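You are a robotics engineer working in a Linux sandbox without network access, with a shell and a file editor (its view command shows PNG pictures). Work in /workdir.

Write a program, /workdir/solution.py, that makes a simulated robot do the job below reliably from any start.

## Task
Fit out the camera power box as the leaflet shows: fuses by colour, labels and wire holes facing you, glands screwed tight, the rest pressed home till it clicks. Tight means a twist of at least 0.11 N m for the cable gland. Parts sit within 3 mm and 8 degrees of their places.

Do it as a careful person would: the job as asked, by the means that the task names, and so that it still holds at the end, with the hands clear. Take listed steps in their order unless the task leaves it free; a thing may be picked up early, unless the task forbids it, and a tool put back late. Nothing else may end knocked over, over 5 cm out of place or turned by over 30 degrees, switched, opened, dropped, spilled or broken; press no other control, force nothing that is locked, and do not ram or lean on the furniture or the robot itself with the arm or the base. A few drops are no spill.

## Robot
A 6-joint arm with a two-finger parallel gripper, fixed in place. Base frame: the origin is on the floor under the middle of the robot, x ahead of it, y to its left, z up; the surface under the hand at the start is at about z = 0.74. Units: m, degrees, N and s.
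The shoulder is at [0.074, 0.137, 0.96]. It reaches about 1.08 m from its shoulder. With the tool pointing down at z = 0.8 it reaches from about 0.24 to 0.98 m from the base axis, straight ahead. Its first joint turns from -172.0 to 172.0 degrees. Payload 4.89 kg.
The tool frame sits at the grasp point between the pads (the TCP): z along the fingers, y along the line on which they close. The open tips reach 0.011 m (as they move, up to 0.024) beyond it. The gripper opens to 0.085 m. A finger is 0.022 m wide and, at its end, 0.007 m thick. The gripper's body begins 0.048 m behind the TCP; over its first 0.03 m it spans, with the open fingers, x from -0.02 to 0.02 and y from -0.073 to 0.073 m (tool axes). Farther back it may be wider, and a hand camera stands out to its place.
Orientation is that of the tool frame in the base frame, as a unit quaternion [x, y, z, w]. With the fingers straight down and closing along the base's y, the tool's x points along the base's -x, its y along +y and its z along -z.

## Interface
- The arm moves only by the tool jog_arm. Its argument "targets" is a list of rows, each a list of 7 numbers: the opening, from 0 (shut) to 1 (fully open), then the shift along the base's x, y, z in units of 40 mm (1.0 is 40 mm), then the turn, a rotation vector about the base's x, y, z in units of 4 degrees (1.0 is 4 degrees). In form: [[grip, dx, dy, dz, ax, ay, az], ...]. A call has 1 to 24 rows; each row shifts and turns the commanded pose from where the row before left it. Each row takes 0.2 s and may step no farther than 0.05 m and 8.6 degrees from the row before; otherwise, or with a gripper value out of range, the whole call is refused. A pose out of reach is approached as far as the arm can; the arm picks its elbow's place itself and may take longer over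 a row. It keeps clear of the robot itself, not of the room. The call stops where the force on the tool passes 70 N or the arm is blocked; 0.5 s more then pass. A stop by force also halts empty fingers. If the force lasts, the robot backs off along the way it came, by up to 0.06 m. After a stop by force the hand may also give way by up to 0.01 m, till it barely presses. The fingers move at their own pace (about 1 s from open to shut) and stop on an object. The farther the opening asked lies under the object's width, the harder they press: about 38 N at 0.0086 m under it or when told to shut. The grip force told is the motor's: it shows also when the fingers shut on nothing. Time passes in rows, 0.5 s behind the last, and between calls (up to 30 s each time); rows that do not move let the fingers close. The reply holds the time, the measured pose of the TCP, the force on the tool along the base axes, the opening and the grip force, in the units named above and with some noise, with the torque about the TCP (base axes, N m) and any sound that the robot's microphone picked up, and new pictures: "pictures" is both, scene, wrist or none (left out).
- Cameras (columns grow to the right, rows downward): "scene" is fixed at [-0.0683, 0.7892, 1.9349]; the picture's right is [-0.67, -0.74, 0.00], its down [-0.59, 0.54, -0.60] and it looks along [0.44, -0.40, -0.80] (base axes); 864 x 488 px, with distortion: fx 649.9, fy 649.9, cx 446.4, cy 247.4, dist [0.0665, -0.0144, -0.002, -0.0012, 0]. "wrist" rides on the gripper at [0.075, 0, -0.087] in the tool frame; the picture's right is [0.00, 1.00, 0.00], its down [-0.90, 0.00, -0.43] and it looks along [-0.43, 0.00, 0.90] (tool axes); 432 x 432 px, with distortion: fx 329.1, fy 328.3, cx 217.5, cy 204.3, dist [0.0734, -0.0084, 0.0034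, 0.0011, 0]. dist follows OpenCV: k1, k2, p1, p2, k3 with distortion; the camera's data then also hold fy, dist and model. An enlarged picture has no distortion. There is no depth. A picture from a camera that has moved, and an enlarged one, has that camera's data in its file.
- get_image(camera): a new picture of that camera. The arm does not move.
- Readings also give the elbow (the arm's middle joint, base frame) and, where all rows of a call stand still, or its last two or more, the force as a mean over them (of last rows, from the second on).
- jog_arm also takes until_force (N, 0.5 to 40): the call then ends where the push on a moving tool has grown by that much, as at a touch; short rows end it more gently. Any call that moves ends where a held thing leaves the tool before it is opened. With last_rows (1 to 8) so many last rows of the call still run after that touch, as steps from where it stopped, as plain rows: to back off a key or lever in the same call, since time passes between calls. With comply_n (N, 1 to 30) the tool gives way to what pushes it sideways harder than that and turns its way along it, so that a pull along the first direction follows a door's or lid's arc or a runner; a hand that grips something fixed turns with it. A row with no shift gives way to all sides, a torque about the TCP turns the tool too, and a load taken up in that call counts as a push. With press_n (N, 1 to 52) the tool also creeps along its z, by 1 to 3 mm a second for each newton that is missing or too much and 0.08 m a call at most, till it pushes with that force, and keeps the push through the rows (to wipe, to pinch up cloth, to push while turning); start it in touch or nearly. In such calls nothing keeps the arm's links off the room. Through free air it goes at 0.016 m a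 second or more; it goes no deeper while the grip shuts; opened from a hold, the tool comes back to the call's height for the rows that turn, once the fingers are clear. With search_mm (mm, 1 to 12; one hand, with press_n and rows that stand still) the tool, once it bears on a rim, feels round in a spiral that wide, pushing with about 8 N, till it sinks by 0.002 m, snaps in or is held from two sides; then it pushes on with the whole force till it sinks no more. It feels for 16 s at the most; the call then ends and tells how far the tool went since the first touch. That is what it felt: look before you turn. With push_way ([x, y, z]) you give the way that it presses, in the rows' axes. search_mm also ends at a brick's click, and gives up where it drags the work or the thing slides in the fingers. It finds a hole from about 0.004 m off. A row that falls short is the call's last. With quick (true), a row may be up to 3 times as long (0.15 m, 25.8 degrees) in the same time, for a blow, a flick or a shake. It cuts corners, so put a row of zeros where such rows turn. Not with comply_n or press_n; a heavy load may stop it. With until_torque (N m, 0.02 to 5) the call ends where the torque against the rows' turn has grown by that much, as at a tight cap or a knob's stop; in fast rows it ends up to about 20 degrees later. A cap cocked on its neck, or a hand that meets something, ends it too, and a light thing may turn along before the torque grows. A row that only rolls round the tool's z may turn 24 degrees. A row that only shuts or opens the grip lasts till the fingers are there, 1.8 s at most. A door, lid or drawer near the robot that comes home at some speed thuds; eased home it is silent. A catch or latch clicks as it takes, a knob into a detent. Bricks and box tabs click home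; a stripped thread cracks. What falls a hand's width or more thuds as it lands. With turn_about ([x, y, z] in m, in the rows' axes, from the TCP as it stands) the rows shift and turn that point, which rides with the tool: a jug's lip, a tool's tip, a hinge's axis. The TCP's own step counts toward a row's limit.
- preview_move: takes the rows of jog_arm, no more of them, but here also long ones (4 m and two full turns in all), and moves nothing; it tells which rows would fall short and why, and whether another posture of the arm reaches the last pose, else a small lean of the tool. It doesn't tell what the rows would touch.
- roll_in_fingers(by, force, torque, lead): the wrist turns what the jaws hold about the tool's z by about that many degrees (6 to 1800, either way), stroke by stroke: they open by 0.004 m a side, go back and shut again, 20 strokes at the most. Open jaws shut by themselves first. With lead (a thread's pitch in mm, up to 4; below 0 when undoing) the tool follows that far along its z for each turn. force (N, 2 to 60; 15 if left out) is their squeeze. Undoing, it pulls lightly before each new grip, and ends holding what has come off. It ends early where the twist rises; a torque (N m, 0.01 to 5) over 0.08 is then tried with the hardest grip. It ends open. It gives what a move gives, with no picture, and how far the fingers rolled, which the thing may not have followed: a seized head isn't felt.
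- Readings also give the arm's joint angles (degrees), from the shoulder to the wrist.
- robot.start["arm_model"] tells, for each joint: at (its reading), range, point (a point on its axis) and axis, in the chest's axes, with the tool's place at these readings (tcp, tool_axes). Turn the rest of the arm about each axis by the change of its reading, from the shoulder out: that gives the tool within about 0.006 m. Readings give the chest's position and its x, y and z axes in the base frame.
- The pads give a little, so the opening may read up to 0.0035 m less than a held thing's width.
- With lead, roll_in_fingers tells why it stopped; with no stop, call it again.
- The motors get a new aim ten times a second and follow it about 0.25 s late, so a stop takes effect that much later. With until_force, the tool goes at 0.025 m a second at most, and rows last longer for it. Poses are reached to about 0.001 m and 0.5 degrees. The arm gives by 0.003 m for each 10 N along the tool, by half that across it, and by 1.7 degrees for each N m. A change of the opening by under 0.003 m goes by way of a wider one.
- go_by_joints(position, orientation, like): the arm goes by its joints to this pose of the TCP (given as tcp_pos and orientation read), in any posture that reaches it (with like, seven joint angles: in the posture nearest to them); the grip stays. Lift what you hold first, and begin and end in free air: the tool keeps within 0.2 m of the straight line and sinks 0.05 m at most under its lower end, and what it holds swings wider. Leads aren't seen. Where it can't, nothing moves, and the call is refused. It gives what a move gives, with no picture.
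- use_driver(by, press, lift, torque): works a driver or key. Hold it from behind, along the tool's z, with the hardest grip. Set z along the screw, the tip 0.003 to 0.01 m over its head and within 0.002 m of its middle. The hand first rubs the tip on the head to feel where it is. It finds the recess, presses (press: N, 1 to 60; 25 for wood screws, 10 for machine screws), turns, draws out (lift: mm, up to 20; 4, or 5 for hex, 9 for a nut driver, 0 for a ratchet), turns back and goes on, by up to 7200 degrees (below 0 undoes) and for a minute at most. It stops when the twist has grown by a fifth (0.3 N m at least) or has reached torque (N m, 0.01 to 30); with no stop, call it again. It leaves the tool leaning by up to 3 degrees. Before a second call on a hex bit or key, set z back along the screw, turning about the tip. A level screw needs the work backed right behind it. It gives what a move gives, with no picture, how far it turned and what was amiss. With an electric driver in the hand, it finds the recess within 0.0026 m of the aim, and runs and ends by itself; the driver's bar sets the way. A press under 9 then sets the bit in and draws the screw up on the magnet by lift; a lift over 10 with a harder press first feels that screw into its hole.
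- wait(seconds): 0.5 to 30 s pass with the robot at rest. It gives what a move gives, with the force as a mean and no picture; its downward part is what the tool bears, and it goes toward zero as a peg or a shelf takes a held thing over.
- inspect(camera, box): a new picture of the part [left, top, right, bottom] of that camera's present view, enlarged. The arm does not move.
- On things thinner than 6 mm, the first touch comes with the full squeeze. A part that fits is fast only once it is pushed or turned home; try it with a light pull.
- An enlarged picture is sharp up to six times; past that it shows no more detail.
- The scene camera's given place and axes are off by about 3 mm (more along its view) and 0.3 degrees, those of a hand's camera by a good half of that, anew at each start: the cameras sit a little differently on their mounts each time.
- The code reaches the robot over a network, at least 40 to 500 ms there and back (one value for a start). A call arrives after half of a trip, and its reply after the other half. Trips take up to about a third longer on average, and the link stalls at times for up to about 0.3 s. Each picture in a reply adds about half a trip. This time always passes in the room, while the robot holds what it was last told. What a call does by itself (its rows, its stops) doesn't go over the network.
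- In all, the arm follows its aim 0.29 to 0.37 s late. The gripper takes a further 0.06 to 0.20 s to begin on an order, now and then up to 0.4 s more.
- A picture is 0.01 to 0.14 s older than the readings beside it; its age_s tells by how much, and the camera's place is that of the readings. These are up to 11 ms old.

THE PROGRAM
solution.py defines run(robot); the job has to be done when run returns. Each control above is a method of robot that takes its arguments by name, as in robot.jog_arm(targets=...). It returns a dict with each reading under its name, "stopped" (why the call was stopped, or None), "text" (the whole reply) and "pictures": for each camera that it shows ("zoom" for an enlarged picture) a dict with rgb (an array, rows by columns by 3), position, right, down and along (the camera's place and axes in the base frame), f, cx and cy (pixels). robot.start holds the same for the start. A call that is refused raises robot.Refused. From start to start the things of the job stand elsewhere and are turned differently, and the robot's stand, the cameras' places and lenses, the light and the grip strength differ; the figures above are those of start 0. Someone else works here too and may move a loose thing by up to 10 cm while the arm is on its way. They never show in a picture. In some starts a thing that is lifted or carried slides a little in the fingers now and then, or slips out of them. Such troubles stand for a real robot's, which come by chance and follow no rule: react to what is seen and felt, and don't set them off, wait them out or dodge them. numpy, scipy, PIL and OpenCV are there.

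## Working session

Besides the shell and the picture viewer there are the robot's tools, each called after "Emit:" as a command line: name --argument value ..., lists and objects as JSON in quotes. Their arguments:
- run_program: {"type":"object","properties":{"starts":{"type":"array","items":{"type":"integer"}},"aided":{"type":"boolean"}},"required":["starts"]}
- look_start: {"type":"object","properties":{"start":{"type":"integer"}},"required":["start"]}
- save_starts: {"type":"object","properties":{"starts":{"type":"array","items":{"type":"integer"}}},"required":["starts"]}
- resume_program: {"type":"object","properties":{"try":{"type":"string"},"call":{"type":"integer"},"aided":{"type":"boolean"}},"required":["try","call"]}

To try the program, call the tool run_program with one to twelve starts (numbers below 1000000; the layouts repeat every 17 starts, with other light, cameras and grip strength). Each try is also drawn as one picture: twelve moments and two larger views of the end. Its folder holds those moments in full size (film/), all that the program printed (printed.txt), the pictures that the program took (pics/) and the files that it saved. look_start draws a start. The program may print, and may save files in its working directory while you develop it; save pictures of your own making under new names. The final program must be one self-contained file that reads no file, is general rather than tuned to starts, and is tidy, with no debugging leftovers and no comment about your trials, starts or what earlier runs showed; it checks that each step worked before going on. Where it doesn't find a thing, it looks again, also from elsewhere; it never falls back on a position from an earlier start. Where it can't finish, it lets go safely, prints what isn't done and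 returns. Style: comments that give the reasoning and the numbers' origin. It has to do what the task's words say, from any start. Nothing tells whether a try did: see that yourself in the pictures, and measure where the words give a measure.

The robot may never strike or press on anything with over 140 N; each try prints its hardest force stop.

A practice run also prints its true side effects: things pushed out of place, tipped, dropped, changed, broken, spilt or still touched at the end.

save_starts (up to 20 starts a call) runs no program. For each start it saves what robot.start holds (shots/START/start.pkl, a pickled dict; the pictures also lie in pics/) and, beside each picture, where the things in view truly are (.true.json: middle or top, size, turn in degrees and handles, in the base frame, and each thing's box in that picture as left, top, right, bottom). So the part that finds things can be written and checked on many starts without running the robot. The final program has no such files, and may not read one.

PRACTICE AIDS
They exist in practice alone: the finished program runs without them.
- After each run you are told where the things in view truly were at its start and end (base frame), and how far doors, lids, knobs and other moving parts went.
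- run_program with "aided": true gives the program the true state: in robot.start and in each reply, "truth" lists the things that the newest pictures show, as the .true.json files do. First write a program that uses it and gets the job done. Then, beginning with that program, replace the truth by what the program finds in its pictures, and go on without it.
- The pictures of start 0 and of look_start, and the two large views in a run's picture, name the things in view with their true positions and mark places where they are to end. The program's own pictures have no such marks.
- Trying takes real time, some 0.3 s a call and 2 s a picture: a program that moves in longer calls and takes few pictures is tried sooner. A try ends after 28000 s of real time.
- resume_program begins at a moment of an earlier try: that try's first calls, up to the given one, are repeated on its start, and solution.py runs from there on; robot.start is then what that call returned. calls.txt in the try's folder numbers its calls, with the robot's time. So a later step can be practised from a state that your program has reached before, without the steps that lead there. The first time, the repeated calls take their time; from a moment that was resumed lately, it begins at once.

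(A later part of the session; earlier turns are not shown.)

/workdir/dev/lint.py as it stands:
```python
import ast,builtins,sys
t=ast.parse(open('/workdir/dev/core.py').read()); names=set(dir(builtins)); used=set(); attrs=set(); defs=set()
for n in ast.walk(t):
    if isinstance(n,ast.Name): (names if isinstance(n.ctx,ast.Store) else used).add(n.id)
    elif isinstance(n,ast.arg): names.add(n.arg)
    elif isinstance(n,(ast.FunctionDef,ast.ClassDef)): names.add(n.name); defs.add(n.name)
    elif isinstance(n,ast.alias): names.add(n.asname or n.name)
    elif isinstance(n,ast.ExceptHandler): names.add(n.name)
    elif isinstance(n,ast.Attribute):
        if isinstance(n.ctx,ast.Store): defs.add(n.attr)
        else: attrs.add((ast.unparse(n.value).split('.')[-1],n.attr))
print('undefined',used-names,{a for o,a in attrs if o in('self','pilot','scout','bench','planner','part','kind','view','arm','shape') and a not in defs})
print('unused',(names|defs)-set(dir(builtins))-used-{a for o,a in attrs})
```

```bash
cd /workdir; ls; wc -l src/*; cat build.sh final.sh; cat src/30_view.py
```

```text
__pycache__
build.sh
dev
final.sh
mont.py
pics
runs
shots
solution.py
src
start0
v
   160 src/10_geometry.py
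   210 src/20_shapes.py
    74 src/25_kinds.py
   222 src/30_view.py
    49 src/35_fit.py
   179 src/37_find.py
   198 src/40_arm.py
    66 src/45_bench.py
   104 src/50_pilot.py
   191 src/55_scout.py
   298 src/60_plan.py
   150 src/70_handle.py
   212 src/80_job.py
  2113 total
#!/bin/bash
# build.sh [dev tail]: core.py always holds the sources alone; solution.py gets the tail too
cd /workdir; cat src/*.py > dev/core.py; cat dev/core.py "$@" > solution.py; python3 -m py_compile solution.py
#!/bin/bash
# final.sh: solution.py from the sources, without the log calls
cd /workdir; cat src/*.py > dev/core.py
python3 - <<'P'
import re
s=open('/workdir/dev/core.py').read()
s=s.replace("def log(*a): pass\n\n\n","")
s=re.sub(r'(?m)^ *log\(.*\n','',s)
assert 'log(' not in s
open('/workdir/solution.py','w').write(s)
P
python3 -m py_compile solution.py; sed 's#dev/core.py#solution.py#' dev/lint.py | python3 -; awk 'length>112' solution.py | wc -l; wc solution.py
# ---------------------------------------------------------------- pictures

def ramp(value, low, high):
    return np.clip((value - low) / (high - low), 0, 1)


def blurred(image, sigma):
    return cv2.GaussianBlur(image, (0, 0), sigma)


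def contrast(change, level):
    """The size of a change of light as the eye would judge it; shadows count little."""
    mix = np.float32([[2.4, 2.4, 2.4], [10, -10, 0], [6, 6, -12]])
    return np.linalg.norm(change / (level + 0.004) ** 0.77 @ mix.T, axis=-1)


# Hue, its spread and the least saturation of each paint, once the mat is made white.
HUES = {'purple': (270, 18, 0.14), 'pink': (334, 14, 0.14), 'red': (2, 10, 0.25),
        'orange': (25, 11, 0.3), 'yellow': (52, 13, 0.4), 'green': (128, 16, 0.25)}


def likeness(paint, hue, saturation, value, red_clipped):
    def hue_near(middle, spread):
        off = (hue - middle + 180) % 360 - 180
        if paint in ('pink', 'orange', 'yellow'):   # a clipped red channel pushes the hue from red
            off = np.where(red_clipped & (off * (180 - middle) > 0), off / 6, off)
        return ramp(abs(off), spread + 2, spread - 2)

    if paint in HUES:
        middle, spread, least = HUES[paint]
        return (hue_near(middle, spread) * ramp(saturation, least - 0.04, least + 0.04)
                * ramp(saturation * value, 0.06, 0.1))
    if paint == 'blue':     # a relay has hue 220 and saturation 0.62, the table 211.5 and 0.4
        return (ramp((hue - 211.5) / 9 + (saturation - 0.4) / 0.22, 0.75, 1.15)
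                * hue_near(228, 16) * ramp(saturation, 0.16, 0.24))
    if paint == 'black':    # shadows are as dark, but yellowish on the mat and blue on the table
        shadow = hue_near(50, 50) * ramp(saturation, 0.04, 0.08) * ramp(value, 0.2, 0.28)
        return ramp(value, 0.56, 0.46) * ramp(saturation - 0.02 / (value + 0.01), 0.2, 0.12) * (1 - shadow)
    # The grey cap and the clear cover are bluer than the mat and paler than the table.
    least = 0.04 if paint == 'grey' else 0.026
    return (hue_near(215, 35) * ramp(saturation, least - 0.008, least + 0.008)
            * ramp(saturation, 0.3, 0.24) * ramp(value, 0.25, 0.35) * ~red_clipped)


class View:
    """A picture with its camera's pose, and the cuboids that may hide things in it."""

    def __init__(self, picture, correction=np.eye(4), white=160):
        u, _, v = np.linalg.svd(np.c_[picture['right'], picture['down'], picture['along']])
        self.given = pose(picture['position'], u @ v)
        self.frame = self.given @ correction
        self.rgb = np.asarray(picture['rgb'], np.float32)
        self.focal = np.array([picture['f'], picture.get('fy', picture['f'])])
        self.centre = np.array([picture['cx'], picture['cy']])
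        self.bulge = picture.get('dist', [0])[0]
        self.size = np.array(self.rgb.shape[1::-1])
        self.blockers = cuboids()
        self.white, self.cache = np.float32(white), {}

    @property
    def eye(self):
        return self.frame[:3, 3]

    def project(self, points):
        local = (points - self.eye) @ self.frame[:3, :3]
        flat = local[..., :2] / np.maximum(local[..., 2:], 1e-3)
        if self.bulge:
            flat = flat * (1 + self.bulge * dot(flat, flat))[..., None]
        return flat * self.focal + self.centre

    def rays(self, pixels):
        flat = (np.asarray(pixels, float) - self.centre) / self.focal
        flat = flat / (1 + self.bulge * dot(flat, flat))[..., None]
        return unit(flat @ self.frame[:3, :2].T + self.frame[:3, 2])

    def hit(self, pixels, height):
        rays = self.rays(pixels)
        return self.eye + rays * (height - self.eye[2]) / np.minimum(rays[..., 2:], -1e-3)

    def pixel_size(self, point):
        return max((point - self.eye) @ self.frame[:3, 2], 0.02) / self.focal[0]

    def frames(self, points, border=2):
        pixels = self.project(points)
        return ((pixels > border) & (pixels < self.size - 1 - border)).all(-1)

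    def shows(self, points):
        return self.frames(points) & ~behind(points, self.eye, self.blockers)

    def sample(self, image, points):
        """The image's values at a table of points."""
        return cv2.remap(image, self.project(points).astype(np.float32), None,
                         cv2.INTER_LINEAR, borderMode=cv2.BORDER_REPLICATE)

    def paint(self, name):
        """How much each pixel looks like the paint, from 0 to 1."""
        if 'hsv' not in self.cache:
            smooth = blurred(self.rgb, 1.2)
            hue, saturation, value = cv2.split(cv2.cvtColor(smooth / self.white, cv2.COLOR_RGB2HSV))
            saturation[smooth.min(2) > 240] = 0       # burnt out: its tint is the balance's own
            self.cache['hsv'] = hue, saturation, value, smooth[..., 0] > 247
        if name not in self.cache:
            self.cache[name] = np.float32(likeness(name, *self.cache['hsv']))
        return self.cache[name]

    def light(self, sigma):
        """The picture in linear light, in which a blurred edge stays in its place."""
        if sigma not in self.cache:
            self.cache[sigma] = blurred(((self.rgb + 14) / 269) ** 2.4, sigma)   # sRGB's curve
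        return self.cache[sigma]

    def edge_offsets(self, points, sideways, reach):
        """How far sideways of each point the best edge lies, and how sharp a step it is."""
        pixel = self.pixel_size(points.mean(0))
        stride = int(np.ceil(reach / pixel / 16))
        steps = around(max(reach, 3 * pixel) + 2 * stride * pixel, stride * pixel)
        profile = self.sample(self.light(0.5 + 0.6 * stride),
                              points[:, None] + steps[:, None] * sideways[:, None])
        change = profile[:, 2:] - profile[:, :-2]
        slope = contrast(change, profile.mean(1, keepdims=True))
        before, here, after = slope[:, :-2], slope[:, 1:-1], slope[:, 2:]
        steps = steps[2:-2]
        peaks = contrast(change[:, 1:-1], profile[:, 2:-2]) * ((here >= before) & (here >= after))
        best = (np.sqrt(peaks) * np.exp(-0.7 * (steps / steps[-1]) ** 2)).argmax(1)
        a, b, c, peak = (v[np.arange(len(points)), best] for v in (before, here, after, peaks))
        between = np.clip(0.5 * (c - a) / np.maximum(2 * b - a - c, 1e-6), -0.5, 0.5)
        return steps[best] + between * stride * pixel, peak


def level_grid(frame, xs, ys, z):
    """A table of points (mm) in a level plane of the frame: rows along x, columns along y."""
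    return apply(frame, grid(xs, ys, [z]) * MM).reshape(len(xs), len(ys), 3)


# ----------------------------------------------- the box and the calibration

TABLE_GUESS = 0.74     # given with the task; the calibration measures the true height


def greenness(view):
    r, g, b = cv2.split(blurred(view.rgb, 0.8))
    return ramp((g - np.maximum(r, b)) / (g + 10), 0.04, 0.14)


def rough_box(view):
    """The box's pose from its green board and the bands across it; its front faces the robot."""
    green, best = greenness(view), (0.7, None)      # a plain green cloth can score half
    # The bands may cut the board in pieces, so gaps of two widths are closed.
    outlines = [outline for gap in (9, 21) for outline in cv2.findContours(
        cv2.morphologyEx(np.uint8(green > 0.5), cv2.MORPH_CLOSE, np.ones((gap, gap))),
        cv2.RETR_EXTERNAL, cv2.CHAIN_APPROX_SIMPLE)[0]]
    height = TABLE_GUESS - MAT[4] * MM
    ys = np.arange(-8, 117, 6)
    bare = np.vstack([grid([8, 16, 24, 60], ys, [BOARD_TOP]),
                      grid(np.arange(-80, 61, 10), [-16, 124], [BOARD_TOP])]) * MM
    covered = np.vstack([grid([LABEL_X, FUSE_X - 6, FUSE_X + 6, -92, 74], ys, [BOARD_TOP]),
                         grid(np.arange(-80, 61, 10), [-28], [BOARD_TOP])]) * MM
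    shifts = grid(around(30 * MM, 3 * MM), around(30 * MM, 3 * MM), [0])
    for outline in outlines:
        flat = view.hit(outline[:, 0], height + BOARD_TOP * MM)[:, :2]
        middle, sides, heading = cv2.minAreaRect(np.float32(flat))
        if min(sides) < 0.11 or max(sides) > 0.2:
            continue
        for yaw in heading + (np.arange(4)[:, None] * 90 + around(9, 3)).ravel():
            axes = turn(Z, yaw)
            box = pose([*middle, height] - axes @ cuboids(BOARD)[0, 0] * [1, 1, 0], axes)
            on, off = (view.sample(green, apply(box, p) + shifts[:, None]).mean(1)
                       for p in (bare, covered))
            score = on - off
            if score.max() > best[0] and axes[:2, 0] @ middle > 0:
                best = score.max(), shifted(box, shifts[score.argmax()])
    return best[1]


def locate_labels(view, box, swing, reach=20):
    """The box's pose as one close view shows it, by correlating the two rows of labels."""
    green, best = greenness(view), (0.45, None)
    xs, ys, margin = np.arange(-82, 26, 0.5), np.arange(-18, 126, 0.5), 2 * reach
    x, y = np.meshgrid(xs, ys, indexing='ij')
    in_column = abs(y[..., None] - np.array(COLUMNS)).min(2) < 10.5
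    marked = in_column & ((abs(x - LABEL_X) < 5.5) | (abs(x + 74) < 3))
    template = np.float32(~marked & ((abs(x - FUSE_X) > 12) | (abs(y - COLUMNS[2]) > 64)))
    wide = [v[0] + 0.5 * np.arange(-margin, len(v) + margin) for v in (xs, ys)]
    for yaw in around(swing, 1.0):
        frame = box @ turned_about(cuboids(BOARD)[0, 0], turn(Z, yaw))
        match = cv2.matchTemplate(view.sample(green, level_grid(frame, *wide, BOARD_TOP)),
                                  template, cv2.TM_CCOEFF_NORMED)
        _, score, _, (column, row) = cv2.minMaxLoc(match)
        if score > best[0]:
            best = score, frame @ pose(np.array([row - margin, column - margin, 0]) * 0.5 * MM)
    return best[1]


def calibrate(views, boxes):
    """The camera's correction and the box's pose that make all views agree.

    Each edge found of a label spans a plane through the lens, in which the
    model's edge has to lie. Also gives the mean distance that is left.
    """
    marks, planes = board_marks(), []
    for view, box in zip(views, boxes):
        box = refine(marks, box, [view], (1.5, 0.8), resting(box))
        points, sideways, _ = marks.seen_edges(apply(inverse(box), view.eye))
        there, sideways = apply(box, points), sideways @ box[:3, :3].T
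        offsets, steps = view.edge_offsets(there, sideways, 0.8 * MM)
        sight = unit(there + offsets[:, None] * sideways - view.eye)
        normals = unit(sideways - sight * dot(sideways, sight)[:, None]) @ view.frame[:3, :3]
        good = view.shows(there) & (steps > 0.8) & (abs(offsets) < 0.9 * MM)
        planes.append((view.given, points[good], normals[good]))

    def unpack(v):
        return (pose(v[:3] * MM, turn(v[3:6], 1)), boxes[0] @ pose(v[6:9] * MM, turn(Z, v[9])))

    def misfit(v):
        correction, box = unpack(v)
        return np.concatenate([dot(apply(inverse(given @ correction) @ box, points), normals) / MM
                               for given, points, normals in planes])

    found = least_squares(misfit, np.zeros(10), loss='soft_l1', f_scale=0.2, diff_step=None)
    return *unpack(found.x), abs(found.fun).mean() * MM
```

```bash
cd /workdir; cat src/37_find.py; cat src/25_kinds.py
```

```text
def outline_scores(kind, orientations, view, point, axes):
    """How well the paint round the point matches the silhouette, by orientation and by shift."""
    shape = kind.shape
    cell = 1.2 * shape.step
    half = int(shape.radius / cell) + 4
    size, steps = 2 * half + 1, around((2 * half - 3) * cell, cell)
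    table = (point + grid(steps, steps) @ axes[:2]).reshape(len(steps), len(steps), 3)
    paint = view.sample(blurred(view.paint(kind.paint), 0.4 * cell / view.pixel_size(point)), table)
    windows = np.lib.stride_tricks.sliding_window_view(paint, (size, size))
    local = np.float32(axes @ orientations.reshape(-1, 3, 3))

    def silhouettes(name):
        faces = shape.faces[shape.paints == name].T
        cells = np.int32(local[:, :2] @ np.float32((faces[:3] - shape.middle[:, None]) / cell) + half + 0.5)
        index = (np.arange(len(local))[:, None] * size + cells[:, 0]) * size + cells[:, 1]
        strip = np.zeros((len(local) * size, size), np.float32)
        strip.flat[index[local[:, 2] @ np.float32(faces[3:]) > 0]] = 1
        return cv2.morphologyEx(strip, cv2.MORPH_CLOSE, np.ones((3, 3)))

    inside = silhouettes(kind.paint)
    # Paint is wanted just inside the outline and not just outside it.
    weights = (inside - 0.9 * blurred(inside, 2.0)) * np.maximum(inside, 1 - silhouettes('any'))
    weights, inside = weights.reshape(len(local), -1), inside.reshape(len(local), -1)
    scores = weights / (dot(weights, inside)[:, None] + 1e-6) @ windows.reshape(-1, size * size).T
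    return scores.reshape(*orientations.shape[:2], *windows.shape[:2]), steps[half:-half]


def rough_fits(kind, views, point):
    """Likely poses from two views. A shift across both lines of sight is the same in both."""
    sights = [unit(view.eye - point) for view in views]
    across = unit(cross(*sights))
    axes = [np.array([across, cross(sight, across), sight]) for sight in sights]
    (first, shifts), (second, _) = (outline_scores(kind, kind.orientations, view, point, frame)
                                    for view, frame in zip(views, axes))
    both, fits = (first.max(3) + second.max(3)) / 2, []
    merit = both.max((1, 2))
    for up in np.argsort(-merit - 0.15 * kind.square)[:7]:
        if merit[up] < max(0.2, 0.6 * merit.max()):
            continue
        yaw, row = np.unravel_index(both[up].argmax(), both[up].shape)
        normals, sums = np.zeros((3, 3)), np.zeros(3)
        for view, scores, frame in zip(views, (first, second), axes):
            ray = unit(point + shifts[[row, scores[up, yaw, row].argmax()]] @ frame[:2] - view.eye)
            normals += np.eye(3) - np.outer(ray, ray)
            sums += view.eye - ray * (ray @ view.eye)
        rotation = kind.orientations[up, yaw]
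        fits.append(pose(np.linalg.solve(normals, sums) - rotation @ kind.shape.middle, rotation))
    return fits


def agreement(kind, frame, views):
    """The shares of the model's edges and of its paint that the pictures confirm."""
    totals = np.zeros((2, 2))
    for view in views:
        eye = apply(inverse(frame), view.eye)
        points, sideways, clear = kind.shape.seen_edges(eye)
        points, sideways = apply(frame, points), sideways @ frame[:3, :3].T
        slack = 0.25 * MM + 1.5 * view.pixel_size(points.mean(0))
        offsets, steps = view.edge_offsets(points, sideways, 2 * slack)
        weights = view.shows(points) * np.where(clear, 1, 0.5)
        totals[0] += weights @ (ramp(steps, 0.05, 0.35) * np.exp(-(offsets / slack) ** 2)), weights.sum()
        points, paints, facing = kind.shape.seen_faces(eye)
        points = apply(frame, points)
        weights = facing * view.shows(points)
        for paint in set(paints) - {'any'}:
            mine = paints == paint
            found = view.sample(view.paint(kind.paint if paint == 'other' else paint), points[None, mine])[0]
            # Labels, holes and plugs are small but tell which way round the part is.
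            share = weights[mine] * (1 if paint == kind.paint else 2)
            totals[1] += share @ (1 - found if paint == 'other' else found), share.sum()
    return totals[:, 0] / (totals[:, 1] + 2)


def merit_of(kind, frame, views):
    """The grey cap is so like the mat that a true fit of it confirms a tenth less."""
    return agreement(kind, frame, views).mean() * (1.1 if kind is GREY_CAP else 1)


def within(limits, frame, points, inset=1):
    """Whether the points lie over an area (mm) of the frame."""
    x, y, _ = apply(inverse(frame), points).T / MM
    return ((x > limits[0] + inset) & (x < limits[1] - inset)
            & (y > limits[2] + inset) & (y < limits[3] - inset))


def identify(kind, views, point, bench, guesses=()):
    """Poses of a part of this kind near the point, each with its merit, the best first."""
    shape = kind.shape

    def fitted(frame, reaches):
        frame = refine(shape, frame, views, np.array(reaches) * (shape.step / MM) ** 0.5, loose(frame))
        corners = apply(frame, shape.corners)
        sunk = (bench.ground(corners) - corners[:, 2]).max()
        known = any(np.linalg.norm(apply(frame, shape.middle) - part.middle) < 4.5 * MM
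                    for part in bench.parts)
        unlikely = 0.3 * ramp(sunk, 1.5 * MM, 5 * MM) + 0.5 * known + 0.06 * (frame[2, 2] < -0.7)
        return merit_of(kind, frame, views) - unlikely, frame

    def ranked(fits):
        return sorted(fits, key=lambda fit: -fit[0])

    fits = ranked([fitted(frame, (3, 2.5, 2, 1.5, 1))
                   for frame in [*guesses, *rough_fits(kind, views[-2:], point)]])
    if fits:
        fits += [fitted(fits[0][1] @ other, (1.5, 1, 0.7)) for other in kind.lookalikes]
    return ranked(fits)


def follow_slide(kind, frame, view, closing, grounded):
    """The share of a held part's edges that the view confirms, and the part's pose.

    It can slide and turn in the pads' plane; while grounded, only on the level. One
    picture tells depth to 0.5 mm at best, so the old pose stands unless a change is plain.
    """
    shape, middle = kind.shape, apply(frame, kind.shape.middle)
    across = unit(cross(closing, Z if grounded else view.eye - middle))
    axes = np.c_[across, closing, cross(across, closing)]

    def fitted(start, *trusts):
        for trust in trusts:
            shifts, twist = ((1, 0.3, 0.1), 1) if grounded else ((trust, 0.3, trust), min(5 * trust, 4))
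            start = refine(shape, start, [view], (1.5, 1, 0.7, 0.5),
                           belief(start, shifts, (2, twist, 2), axes))
        return agreement(kind, start, [view])[0], start

    edges, found = fitted(frame, 0.3)
    if edges < 0.75:
        starts = [shifted(turned_about(middle, turn(closing, twist)) @ frame, slide * across)
                  for slide, twist in grid(around(6 * MM, 1.5 * MM), around(10, 10))]
        other, slid = max((fitted(start, 1, 2) for start in starts), key=lambda fit: fit[0])
        if other > max(edges + 0.4 * (1 - edges), 0.65):
            edges, found = other, slid
    moved = np.linalg.norm(apply(found, shape.middle) - middle)
    if edges < 0.65 or (moved < 0.5 * MM and kind.apart(found, frame) < 2.5 and not grounded):
        return edges, frame
    return fitted(found, *[min(moved / MM, 3)] * 2)


def cloths(views, bench):
    """Cuboids over the wide green and yellow patches outside the box."""
    table = level_grid(bench.mat, np.arange(TABLE[0], 400, 5), np.arange(*TABLE[2:4], 5), 5)
    covered = np.zeros(table.shape[:2], bool)
    for view in views:
        paint = view.sample(view.paint('green') + view.paint('yellow'), table) * view.frames(table)
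        _, labels, stats, _ = cv2.connectedComponentsWithStats(np.uint8(paint > 0.5))
        covered |= (labels > 0) & (stats[labels, cv2.CC_STAT_AREA] > 200)    # over 50 square cm
    cells = table[::3, ::3][covered[::3, ::3]]
    cells = cells[~within(BOX, bench.box, cells, -20)]
    return placed(pose(cells), cuboids(span(0, 0, 15, 15, -13, 20))).reshape(-1, 5, 3)


def sightings(kind, views, bench):
    """Blots of the kind's paint and outline, as (strength, place, eye), the strongest first."""
    cell, found = 2.5, []
    xs, ys = np.arange(TABLE[0], 300, cell), np.arange(TABLE[2] + 15, TABLE[3] - 15, cell)
    table = level_grid(bench.mat, xs, ys, kind.shape.middle[2] / MM - 4)
    width = np.sort(kind.body[4])[:2].mean() / MM / cell       # half the blot's width, in cells
    for view in views:
        pixels = np.float32(view.project(table))
        paint = cv2.remap(view.paint(kind.paint), pixels, None, cv2.INTER_LINEAR)
        blot = blurred(paint, 0.8 * width) - blurred(paint, 2.2 * width)
        peaks = (blot > 0.15) & (blot == cv2.dilate(blot, np.ones((int(2 * width) | 1,) * 2)))
        # More of the paint all round means a cloth or the board rather than a part.
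        crowding = cv2.blur(paint, (int(12 * width),) * 2)[peaks]
        for place, crowd in zip(table[peaks], crowding):
            sight = unit(view.eye - place)
            axes = np.array([unit(cross(X, sight)), unit(cross(sight, cross(X, sight))), sight])
            scores, shifts = outline_scores(kind, kind.orientations[kind.square], view, place, axes)
            best = np.unravel_index(scores.argmax(), scores.shape)
            # The part is where the ray through the blot first comes near the ground.
            ray = view.hit(view.project(place + shifts[list(best[2:])] @ axes[:2]),
                           place[2] + np.arange(64, -7, -2)[:, None] * MM)
            place = ray[np.argmax(ray[:, 2] - bench.ground(ray) < kind.shape.middle[2])]
            if view.shows(place[None])[0] and within(TABLE, bench.mat, place):
                found.append((scores.max() - 0.5 * crowd - 0.15 * within(BOX, bench.box, place),
                              place, view.eye))
    return sorted(found, key=lambda sighting: -sighting[0])


# ------------------------------------------------------------------- parts

SQUARE_TURNS = Rotation.create_group('O').as_matrix().round()


class Kind:
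    """A sort of part: its shape, its main paint, and how many turns about z leave it the same."""

    def __init__(self, name, shape, paint, folds=1):
        self.name, self.shape, self.paint, self.folds = name, shape, paint, folds
        self.body = shape.boxes[0]
        self.round, self.large = folds > 2, shape.radius > 0.05
        # Turns that leave the body's outline nearly as it is; the details must decide.
        alike = abs(abs(SQUARE_TURNS) @ self.body[4] - self.body[4]).max(1) < 1.3 * MM
        self.lookalikes = [turned_about(self.body[0], r) for r in SQUARE_TURNS[alike]
                           if r[2, 2] > 0 or name != 'fuse cover']
        # The orientations that the search tries; large parts can only rest on a face.
        ups = grid(*[around(1 if self.large else 2, 1)] * 3)
        ups = ups[(ups[:, 0] >= 0) & (ups.any(1)) & ((ups[:, 1] == 0) | (not self.round))]
        if self.large:
            ups = np.array([Z]) if name == 'fuse cover' else np.eye(3)
        ups = np.unique(unit(ups).round(6), axis=0)
        self.orientations = np.array([
            [turn(Z, yaw) @ righting(up) for yaw in range(0, 360, 5 if self.large else 15)]
            for up in ups])
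        self.square = abs(ups).max(1) > 0.99

    def apart(self, frame, other):
        """By how many degrees two poses of the part differ."""
        if self.round:
            return angle(frame[:3, 2], other[:3, 2])
        return min(np.linalg.norm(turn_between(frame, other @ pose(axes=turn(Z, a))))
                   for a in range(0, 360, 360 // self.folds))


def righting(direction):
    """The least rotation that makes the direction point up."""
    axis = cross(direction, Z)
    return turn(unit(axis) if np.linalg.norm(axis) > 1e-6 else X, angle(direction, Z))


FUSES = {colour: Kind(f'{colour} fuse', fuse_shape(colour), colour, 2)
         for colour in ('purple', 'pink', 'red', 'orange')}
GLAND = Kind('gland', gland_shape(), 'black', 6)
COVER = Kind('fuse cover', cover_shape(), 'clear', 2)
TERMINAL = Kind('terminal block', terminal_shape(), 'green')
RELAY = Kind('relay', module_shape('blue', 28, 33), 'blue')
SURGE = Kind('surge guard', module_shape('yellow', 34, 43), 'yellow')
BATTERY = Kind('battery', battery_shape(), 'black')
RED_CAP, GREY_CAP = (Kind(f'{colour} cap', cap_shape(colour), colour, 12)
                     for colour in ('red', 'grey'))


# What lies on the bench; the tall parts come first, since they may hide the others.
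STOCK = {BATTERY: 1, SURGE: 1, RELAY: 2, GLAND: 2, COVER: 1, TERMINAL: 5, RED_CAP: 1, GREY_CAP: 1}


class Part:
    def __init__(self, kind, frame):
        self.kind, self.frame, self.seated = kind, frame, False

    @property
    def middle(self):
        return apply(self.frame, self.kind.shape.middle)

    @property
    def corners(self):
        return apply(self.frame, self.kind.shape.corners)

    @property
    def boxes(self):
        return placed(self.frame, self.kind.shape.boxes)
```

```bash
cd /workdir; cat src/55_scout.py src/45_bench.py src/50_pilot.py
```

```text
# --------------------------------------------------- finding the box and parts

LABELS = (-52, COLUMNS[2], BOARD_TOP)      # the middle of the board's two rows of labels


class Scout:
    """Looks for the box and the parts, and keeps the bench's record of them."""

    def __init__(self, pilot):
        self.pilot, self.fuse_kinds = pilot, []
        if not any(box is not None and self.calibrate(box) for box in map(rough_box, self.overviews())):
            raise Setback('the box was not found')
        self.bench = pilot.bench
        self.stock = {**STOCK, **Counter(self.fuse_kinds)}

    def overviews(self):
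        """The first pictures, then more from on high with the arm swung to either side."""
        pilot = self.pilot
        yield from map(View, pilot.robot.start['pictures'].values())
        for swing in (0, 0.5, -0.5, 1.0):
            high = np.array([swing, 0.35, 0.4, 0, 0, 0])
            pilot.follow(pilot.arm.tool(np.linspace(pilot.arm.stance(pilot.tool), high, 12)))
            for camera in ('wrist', 'scene'):
                yield View(pilot.robot.get_image(camera=camera)['pictures'][camera])

    def calibrate(self, box):
        """Looks at the board's labels from all round; False if the box is not there."""
        pilot, views, boxes = self.pilot, [], []
        bench = pilot.bench = Bench(box)
        # A pure shift tells the camera's roll from the box's turn, turns tell its
        # offsets from the box's, and near and far views tell its offsets from its tilt.
        for yaw, pitch, column, distance in (
                (0, 0, 100, 0.27), (0, 0, 332, 0.27), (80, 0, 216, 0.2), (0, 24, 216, 0.2),
                (0, -22, 216, 0.22), (-80, 0, 216, 0.2), (0, 10, 216, 0.48)):
            middle = bench.point(*LABELS)
            pilot.travel(pilot.vantages(middle, distance, [(column, 125)], yaw, pitch)[0])
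            view = pilot.look(middle, (76 if views else 95) * MM)
            box = locate_labels(view, bench.box, 1 if views else 8)
            if box is not None:
                bench.box, bench.mat, views, boxes = box, box, views + [view], boxes + [box]
            elif not views:
                return False
        if len(views) < 5:
            return False
        pilot.correction, bench.box, misfit = calibrate(views, boxes)
        bench.mat = bench.box
        # The mat round the box is the white by which colours are judged.
        wide = pilot.look(window=(0, 0, 432, 432))
        mat = level_grid(bench.box, [-145, -130, -115, 115, 130], around(200, 10), 0).reshape(-1, 3)
        pilot.white = np.median(wide.sample(wide.rgb, mat[None, wide.shows(mat)])[0], 0)
        for view in views:
            view.frame, view.white = view.given @ pilot.correction, pilot.white
        labels = [level_grid(bench.box, LABEL_X + around(4, 1), y + around(9, 1), BOARD_TOP)
                  for y in COLUMNS]
        self.fuse_kinds = [max(FUSES.values(), key=lambda kind: sum(
            view.sample(view.paint(kind.paint), label).mean() for view in views)) for label in labels]
        return misfit < 0.3 * MM

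    def track_box(self, point):
        """Looks at the labels, and the point, from the front; follows the box if it has moved."""
        pilot, bench = self.pilot, self.bench
        pilot.opening, box = OPEN, bench.box
        for distance, swing, reach in ((0.3, 2, 10), (0.5, 40, 110), (0.3, 3, 10)):
            middle = apply(box, np.array(LABELS) * MM)
            pilot.travel(pilot.vantages((2 * middle + point) / 3, distance, [(216, 165)], 0)[0])
            view = self.look(middle, (70 + reach) * MM)
            found = locate_labels(view, box, swing, reach)
            if found is not None and reach == 10:
                box = refine(board_marks(), found, [view], (1.5, 0.8), resting(found))
                log('box', distance, (box - bench.box)[:3, 3] / MM, turn_between(bench.box, box)[2].round(2))
                moved = abs(placed(box, WALLS) - placed(bench.box, WALLS))[:, 0].max()
                if moved > 0.6 * MM:          # less is within the error of one picture
                    for part in bench.parts:
                        if part.seated:
                            part.frame = box @ inverse(bench.box) @ part.frame
                    bench.box = box
                return
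            log('box lost', distance, found is None)
            box = box if found is None else found

    def missing(self, kind):
        return self.stock[kind] - sum(part.kind is kind for part in self.bench.parts)

    def screens(self, *but):
        """What may stand between the lens and a part."""
        return np.vstack([placed(self.bench.box, WALLS)]
                         + [part.boxes for part in self.bench.parts if part not in but])

    def look(self, point, radius, *but):
        view = self.pilot.look(point, radius)
        view.blockers = np.vstack([view.blockers, self.screens(*but)])
        return view

    def scan(self, points, yaw=0, distance=0.45):
        """Two wide pictures from above each point: the halves of the view beyond the fingers."""
        pilot, views = self.pilot, []
        pilot.opening = OPEN
        for point in points:
            with suppress(Setback):
                pilot.travel(pilot.vantages(point, distance, [(216, 117)], yaw, 10)[0])
                views += [pilot.look(window=(left, 0, left + 235, 235)) for left in (0, 197)]
        return views

    def survey(self, again=0):
        """Scans the whole bench; when repeated, from other places."""
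        ys = np.array([-390, -130, 130, 390] if again % 2 == 0 else [-500, -260, 0, 260, 500])
        points = apply(self.bench.mat, np.vstack([grid([-120], ys, [0]), grid([110], -ys, [0])]) * MM)
        views = self.scan(points, (0, 30, -30)[again % 3])
        self.bench.cloths = cloths(views, self.bench)
        self.take_stock(views, 0.45 - 0.08 * min(again, 2))

    def take_stock(self, views, least):
        """Forgets parts that are gone, then measures blots stronger than `least` till none is missing."""
        for part in self.bench.loose():
            shown = [view for view in views if view.shows(part.corners).all()
                     and not behind(part.middle[None], view.eye, self.screens(part))[0]]
            if shown and max(agreement(part.kind, part.frame, [view])[1] for view in shown) < 0.5:
                self.bench.parts.remove(part)
        for kind in self.stock:
            tried = []
            for strength, place, eye in sightings(kind, views, self.bench) if self.missing(kind) > 0 else ():
                if strength < least or self.missing(kind) <= 0 or len(tried) > self.stock[kind] + 3:
                    break
                known = np.vstack([cuboids()] + [part.boxes for part in self.bench.parts])
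                if not (behind(place[None] - 0.01 * (eye - place), eye, known)[0]
                        or any(np.linalg.norm(place - other) < kind.shape.radius for other in tried)):
                    tried.append(place)
                    with suppress(Setback):
                        self.measure(kind, place)

    def find_again(self, part):
        """Looks for a part where it was last known, then round there, then everywhere."""
        kind, point = part.kind, part.middle
        self.bench.parts.remove(part)
        point[2] = min(point[2], self.bench.ground(point) + 25 * MM)
        with suppress(Setback):
            self.measure(kind, point, [part.frame])
        if self.missing(kind) > 0:
            self.take_stock(self.scan([point - 0.06 * X, point + 0.06 * X]), 0.4)
        if self.missing(kind) > 0:
            self.survey(1)

    def measure(self, kind, point, guesses=()):
        """Finds the part near the point from pairs of slanting views, and puts it on record."""
        pilot, radius, views, fits = self.pilot, kind.shape.radius, [], []
        pilot.opening = OPEN
        distance, column = (0.34, 105) if kind.large else (0.26, 60)
        # Glare can make one fuse look like another, and the red cap shares a fuse's colour.
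        alike = [RED_CAP, *FUSES.values()]
        kinds = [other for other in alike if other in self.stock] if kind in alike else [kind]

        def dislike(eyes):
            """Views that something blocks, and views that have been had."""
            samples = point + grid([-0.4, 0.4], [-0.4, 0.4], [0]) * radius
            return (sum(12 * behind(eyes, sample, self.screens()) for sample in samples)
                    + sum(ramp(angle(eyes - point, view.eye - point), 30, 0) * 30 for view in views))

        for _ in range(3):
            for tool in pilot.vantages(point, distance, [(column, 175), (432 - column, 175)],
                                       pilot.heading(), stubborn=0.1, dislike=dislike):
                pilot.travel(tool)
                views.append(self.look(point, 1.3 * radius + 14 * MM))
            fits = sorted([(*fit, other) for other in kinds for fit in identify(
                other, views, point, self.bench, guesses if other is kind else ())],
                key=lambda fit: -fit[0])
            if not fits or fits[0][0] < 0.5:
                return
            merit, frame, kind = fits[0]
            point, guesses = apply(frame, kind.shape.middle), [frame]
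            rival = max([m for m, f, other in fits if other is not kind or kind.apart(f, frame) > 25],
                        default=0)
            log('measure', kind.name, len(views), round(merit, 2), round(merit - rival, 2), apply(inverse(self.bench.box), point) / MM, round(angle(frame[:3, 2], Z)))
            if merit > 0.78 and merit - rival > 0.035:
                break
        if merit > 0.68:
            self.bench.parts.append(Part(kind, self.settled(kind, frame, views)))

    def settled(self, kind, frame, views):
        """A part that lies all but flat on the ground lies quite flat."""
        shape = kind.shape
        if kind.folds == 12:        # a cap's roll is free: make its x axis level
            frame = frame @ pose(axes=turn(Z, np.degrees(np.arctan2(-frame[2, 0], frame[2, 1]))))
        up = max(np.vstack([frame[:3, :3].T, -frame[:3, :3].T]), key=lambda axis: axis[2])
        corners = apply(frame, shape.corners)
        if (angle(up, Z) < (1.5 if kind.large else 4.5)
                and (corners[:, 2] - self.bench.ground(corners)).min() < 2 * MM):
            frame = turned_about(apply(frame, shape.middle), righting(up)) @ frame
            frame = refine(shape, frame, views, (1, 0.7), belief(frame, (5, 5, 5), (0.01, 0.01, 10)))
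        return frame


# ---------------------------------------------------------------- the bench

def frame_of(x, y, length, width, wall, top):
    """Four walls round an opening."""
    return ([span(x + side * (length - wall) / 2, y, wall, width, 0, top) for side in (-1, 1)]
            + [span(x, y + side * (width - wall) / 2, length, wall, 0, top) for side in (-1, 1)])


TABLE = (-225, 575, -615, 610, -50, MAT[4])
BOX, FLOOR = span(0, 0, 200, 270, 0, 30), span(0, 0, 200, 270, 0, 3)
WALLS = cuboids(*frame_of(0, 0, 200, 270, 3, BOX[5]))
# The holders on the mat: for fuses, terminal blocks, modules and glands.
HOLDERS = ([span(x, y, 22, 8, 0, 8.5) for x, y in FUSE_HOLDERS]
           + [span(-35, y, 13, 20, 0, 8.5) for _, y in FUSE_HOLDERS]
           + [span(30, y, 18, 28, 0, 8.5) for y in (205, 270, 335)]
           + [span(10, y, *size, 0, 8.5) for y in (-290, -340) for size in ((24, 14), (14, 24))])
# The room's walls, the next table, and the space that the leaning leaflet may take up.
SURROUNDINGS = [(-900, 900, -700, -612, -50, 1500), (570, 700, -900, 900, -50, 1500),
                (-400, 575, 610, 1200, -50, 20), (255, 500, -290, 250, -8, 120),
                (290, 500, -290, 250, 0, 320)]
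FURNITURE = cuboids(TABLE, MAT, *HOLDERS, *SURROUNDINGS)
CASE = np.vstack([WALLS, cuboids(
    FLOOR, BOARD, *frame_of(*TRAY, 103.4, 50, 2.5, 24.4),
    span(FUSE_X, COLUMNS[2], 24, 128, 0, 13.3),
    *[span(FUSE_X, y, 21.4, 7.5, 0, 21.2) for y in COLUMNS],
    *[span(TERMINAL_X, y, 10.3, 17.5, 0, 17.3) for y in COLUMNS],
    *[span(MODULE_X, y, 20, 30, 0, 17) for y in (SURGE_Y, *RELAY_YS)],
    *[span(BOSS_X, y, *size, 0, BOSS_TOP)           # round, and 26 mm across
      for y in BOSS_YS for size in ((26, 14), (22, 22), (14, 26))])])
STAND = cuboids((-200, 200, -220, 220, 0, 1060))    # the robot's own, in the base frame
CEILING = 75                                        # the caps end 73 mm up; the hand travels above
AIRSPACE = cuboids(*SURROUNDINGS, (-500, 600, -700, 900, -50, CEILING))


class Bench:
    """What is known of the box's place and of the parts.

    The box stands loose; the mat's frame is the one that the box was first found in.
    """

    def __init__(self, box):
        self.box, self.mat, self.parts, self.cloths = box, box, [], cuboids()

    def point(self, x, y, z):
        return apply(self.box, np.array([x, y, z]) * MM)

    def ground(self, points):
        """The height, at each point, of the table, mat, floor, board or large fitted part."""
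        slabs = np.vstack([placed(self.mat, cuboids(MAT)), placed(self.box, cuboids(FLOOR, BOARD))]
                          + [part.boxes[:1] for part in self.parts if part.seated and part.kind.large])
        local = dot(points[..., None, None, :] - slabs[:, :1], slabs[:, 1:3])
        return np.where((abs(local) < slabs[:, 4, :2] - MM).all(-1), slabs[:, 0, 2] + slabs[:, 4, 2],
                        self.mat[2, 3] + MAT[4] * MM).max(-1)

    def obstacles(self, *but):
        """The table first, the mat second, then everything else."""
        return np.vstack([placed(self.mat, FURNITURE), placed(self.box, CASE), STAND]
                         + [part.boxes for part in self.parts if part not in but])

    def loose(self, kind=None):
        return [part for part in self.parts if not part.seated and kind in (None, part.kind)]

    def travel_obstacles(self):
        return np.vstack([placed(self.mat, AIRSPACE), STAND])


# ---------------------------------------------------------- getting around

GIVE = 0.45 * MM       # the aim's sink for each newton pressed: the arm's 0.3 mm and half again


def free_way(tool):
    """The steepest way up that keeps in the plane of the pads."""
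    closing = tool[:3, 1]
    return unit(Z - closing * closing[2])


class Pilot(Hand):
    """Brings the hand from place to place above the bench."""

    def __init__(self, robot):
        super().__init__(robot)
        self.bench, self.load = None, cuboids()

    def room(self, tools, enough=15 * MM):
        bodies = self.arm.bodies(tools, np.vstack([fingers(max(self.width, self.opening)), self.load]))
        return clearance(bodies, self.bench.travel_obstacles(), enough)

    def route(self, goal):
        """Poses one row apart that lead to the goal, lifted and drawn in as far as needed."""
        ends = self.arm.stance(np.array([self.tool, goal]))
        needed = np.minimum(self.room(np.array([self.tool, goal])), 0)
        stride = 0.025 if len(self.load) else 0.044       # a part is carried gently
        for lift, draw in sorted(grid([0, 0.02, 0.05, 0.1, 0.2, 0.3], [0, 0.08, 0.2]), key=sum):
            vias = ends + [0, -draw, lift, 0, 0, 0]
            stretch = self.arm.upper + self.arm.fore - 5 * MM
            vias[:, 1] = np.clip(vias[:, 1], np.minimum(ends[:, 1], 0.3),
                                 np.sqrt(stretch ** 2 - vias[:, 2] ** 2))
            tools = self.arm.tool(np.vstack([np.linspace(ends[0], vias[0], 10),
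                                             np.linspace(*vias, 60), np.linspace(vias[1], ends[1], 10)]))
            if (self.room(tools) > np.repeat([needed[0], 0, needed[1]], [10, 60, 10]) - 2 * MM).all():
                turns = Rotation.from_matrix(tools[:, :3, :3])
                rows = np.r_[0, np.cumsum(1e-9 + np.maximum(
                    np.linalg.norm(np.diff(tools[:, :3, 3], axis=0), axis=1) / stride,
                    np.degrees((turns[1:] * turns[:-1].inv()).magnitude()) / 8.2))]
                stops = np.linspace(0, rows[-1], int(rows[-1]) + 2)[1:]
                places = np.array([np.interp(stops, rows, v) for v in tools[:, :3, 3].T]).T
                return list(pose(places, Slerp(rows, turns)(stops).as_matrix()))
        raise Setback('there is no free way for the hand')

    def travel(self, goal):
        if not self.follow(self.route(goal)):
            raise Setback('the part slipped out on the way' if len(self.load) and not self.holding
                          else f"the arm did not arrive ({self.reply['stopped'] or 'out of reach'})")

    def vantages(self, point, distance, pixels, yaw, pitch=0, stubborn=1.0, dislike=None):
        """Poses of one orientation that show the point at each of the pixels.

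        They keep as near to the yaw and pitch as the arm's reach allows, and as
        the cost that `dislike` puts on places of the lens.
        """
        leans = grid(around(48, 8), around(48, 8), around(180, 30)[1:])
        axes = (Rotation.from_rotvec(leans * [1, 1, 0], degrees=True)
                * Rotation.from_rotvec((leans + yaw) * Z, degrees=True)).as_matrix()
        tools = np.stack([self.aimed(point, distance, axes @ turn(Y, pitch) @ DOWN, pixel)
                          for pixel in pixels], 1)
        cost = np.hypot(*leans[:, :2].T) + stubborn * abs(leans[:, 2])
        if dislike:
            cost += sum(dislike(eyes) for eyes in np.swapaxes((tools @ MOUNT)[..., :3, 3], 0, 1))
        tools = tools[cost.argsort()]
        for group in tools[self.arm.reaches(tools, 1).all(1)]:
            if self.room(group).min() > 0:
                return sorted(group, key=lambda tool: np.linalg.norm((tool - self.tool)[:3, 3]))
        raise Setback('the camera cannot be brought there')

    def heading(self):
        """The tool's turn about the vertical."""
        return np.degrees(np.arctan2(-self.tool[0, 1], self.tool[1, 1]))

    def above(self, tool, way=Z):
        """The pose from which the tool comes straight in: hand and load clear of every part."""
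        bodies = self.arm.bodies(tool, np.vstack([fingers(min(self.width, self.opening)), self.load]))
        lift = self.bench.point(0, 0, CEILING + 5)[2] - bottom_of(bodies)
        return shifted(tool, way * max(lift, 0) / way[2])

    def feel(self, tool, force=5.0, stride=5 * MM):
        """Goes straight to the pose, but stops at a touch; True if it touched."""
        return not self.follow([tool], stride, until_force=force)

    def press(self, tool, force):
        """Presses down on the pose with that force, at 5 mm a second, and eases off again."""
        self.feel(shifted(tool, -Z * (force * GIVE + 2 * MM)), force, 1 * MM)
        self.relax()

    def relax(self):
        """Takes the load off the arm, which would spring forward when the fingers open."""
        if self.force[2] > 2.5 and self.reply['stopped']:
            self.follow([])                # after a stop the load fades by itself
        for _ in range(3):
            if self.force[2] > 2.5:
                self.follow([shifted(self.tool, Z * GIVE * 0.8 * self.force[2])])

    def rise(self):
        """Draws back gently for 12 mm, then up to the height of travel."""
        way = free_way(self.tool)
        goal = self.above(self.tool, way)
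        if goal[2, 3] > self.tool[2, 3] + 2 * MM:
            self.follow([shifted(self.tool, way * step * MM) for step in (2, 6, 12)] + [goal], 0.02)
```

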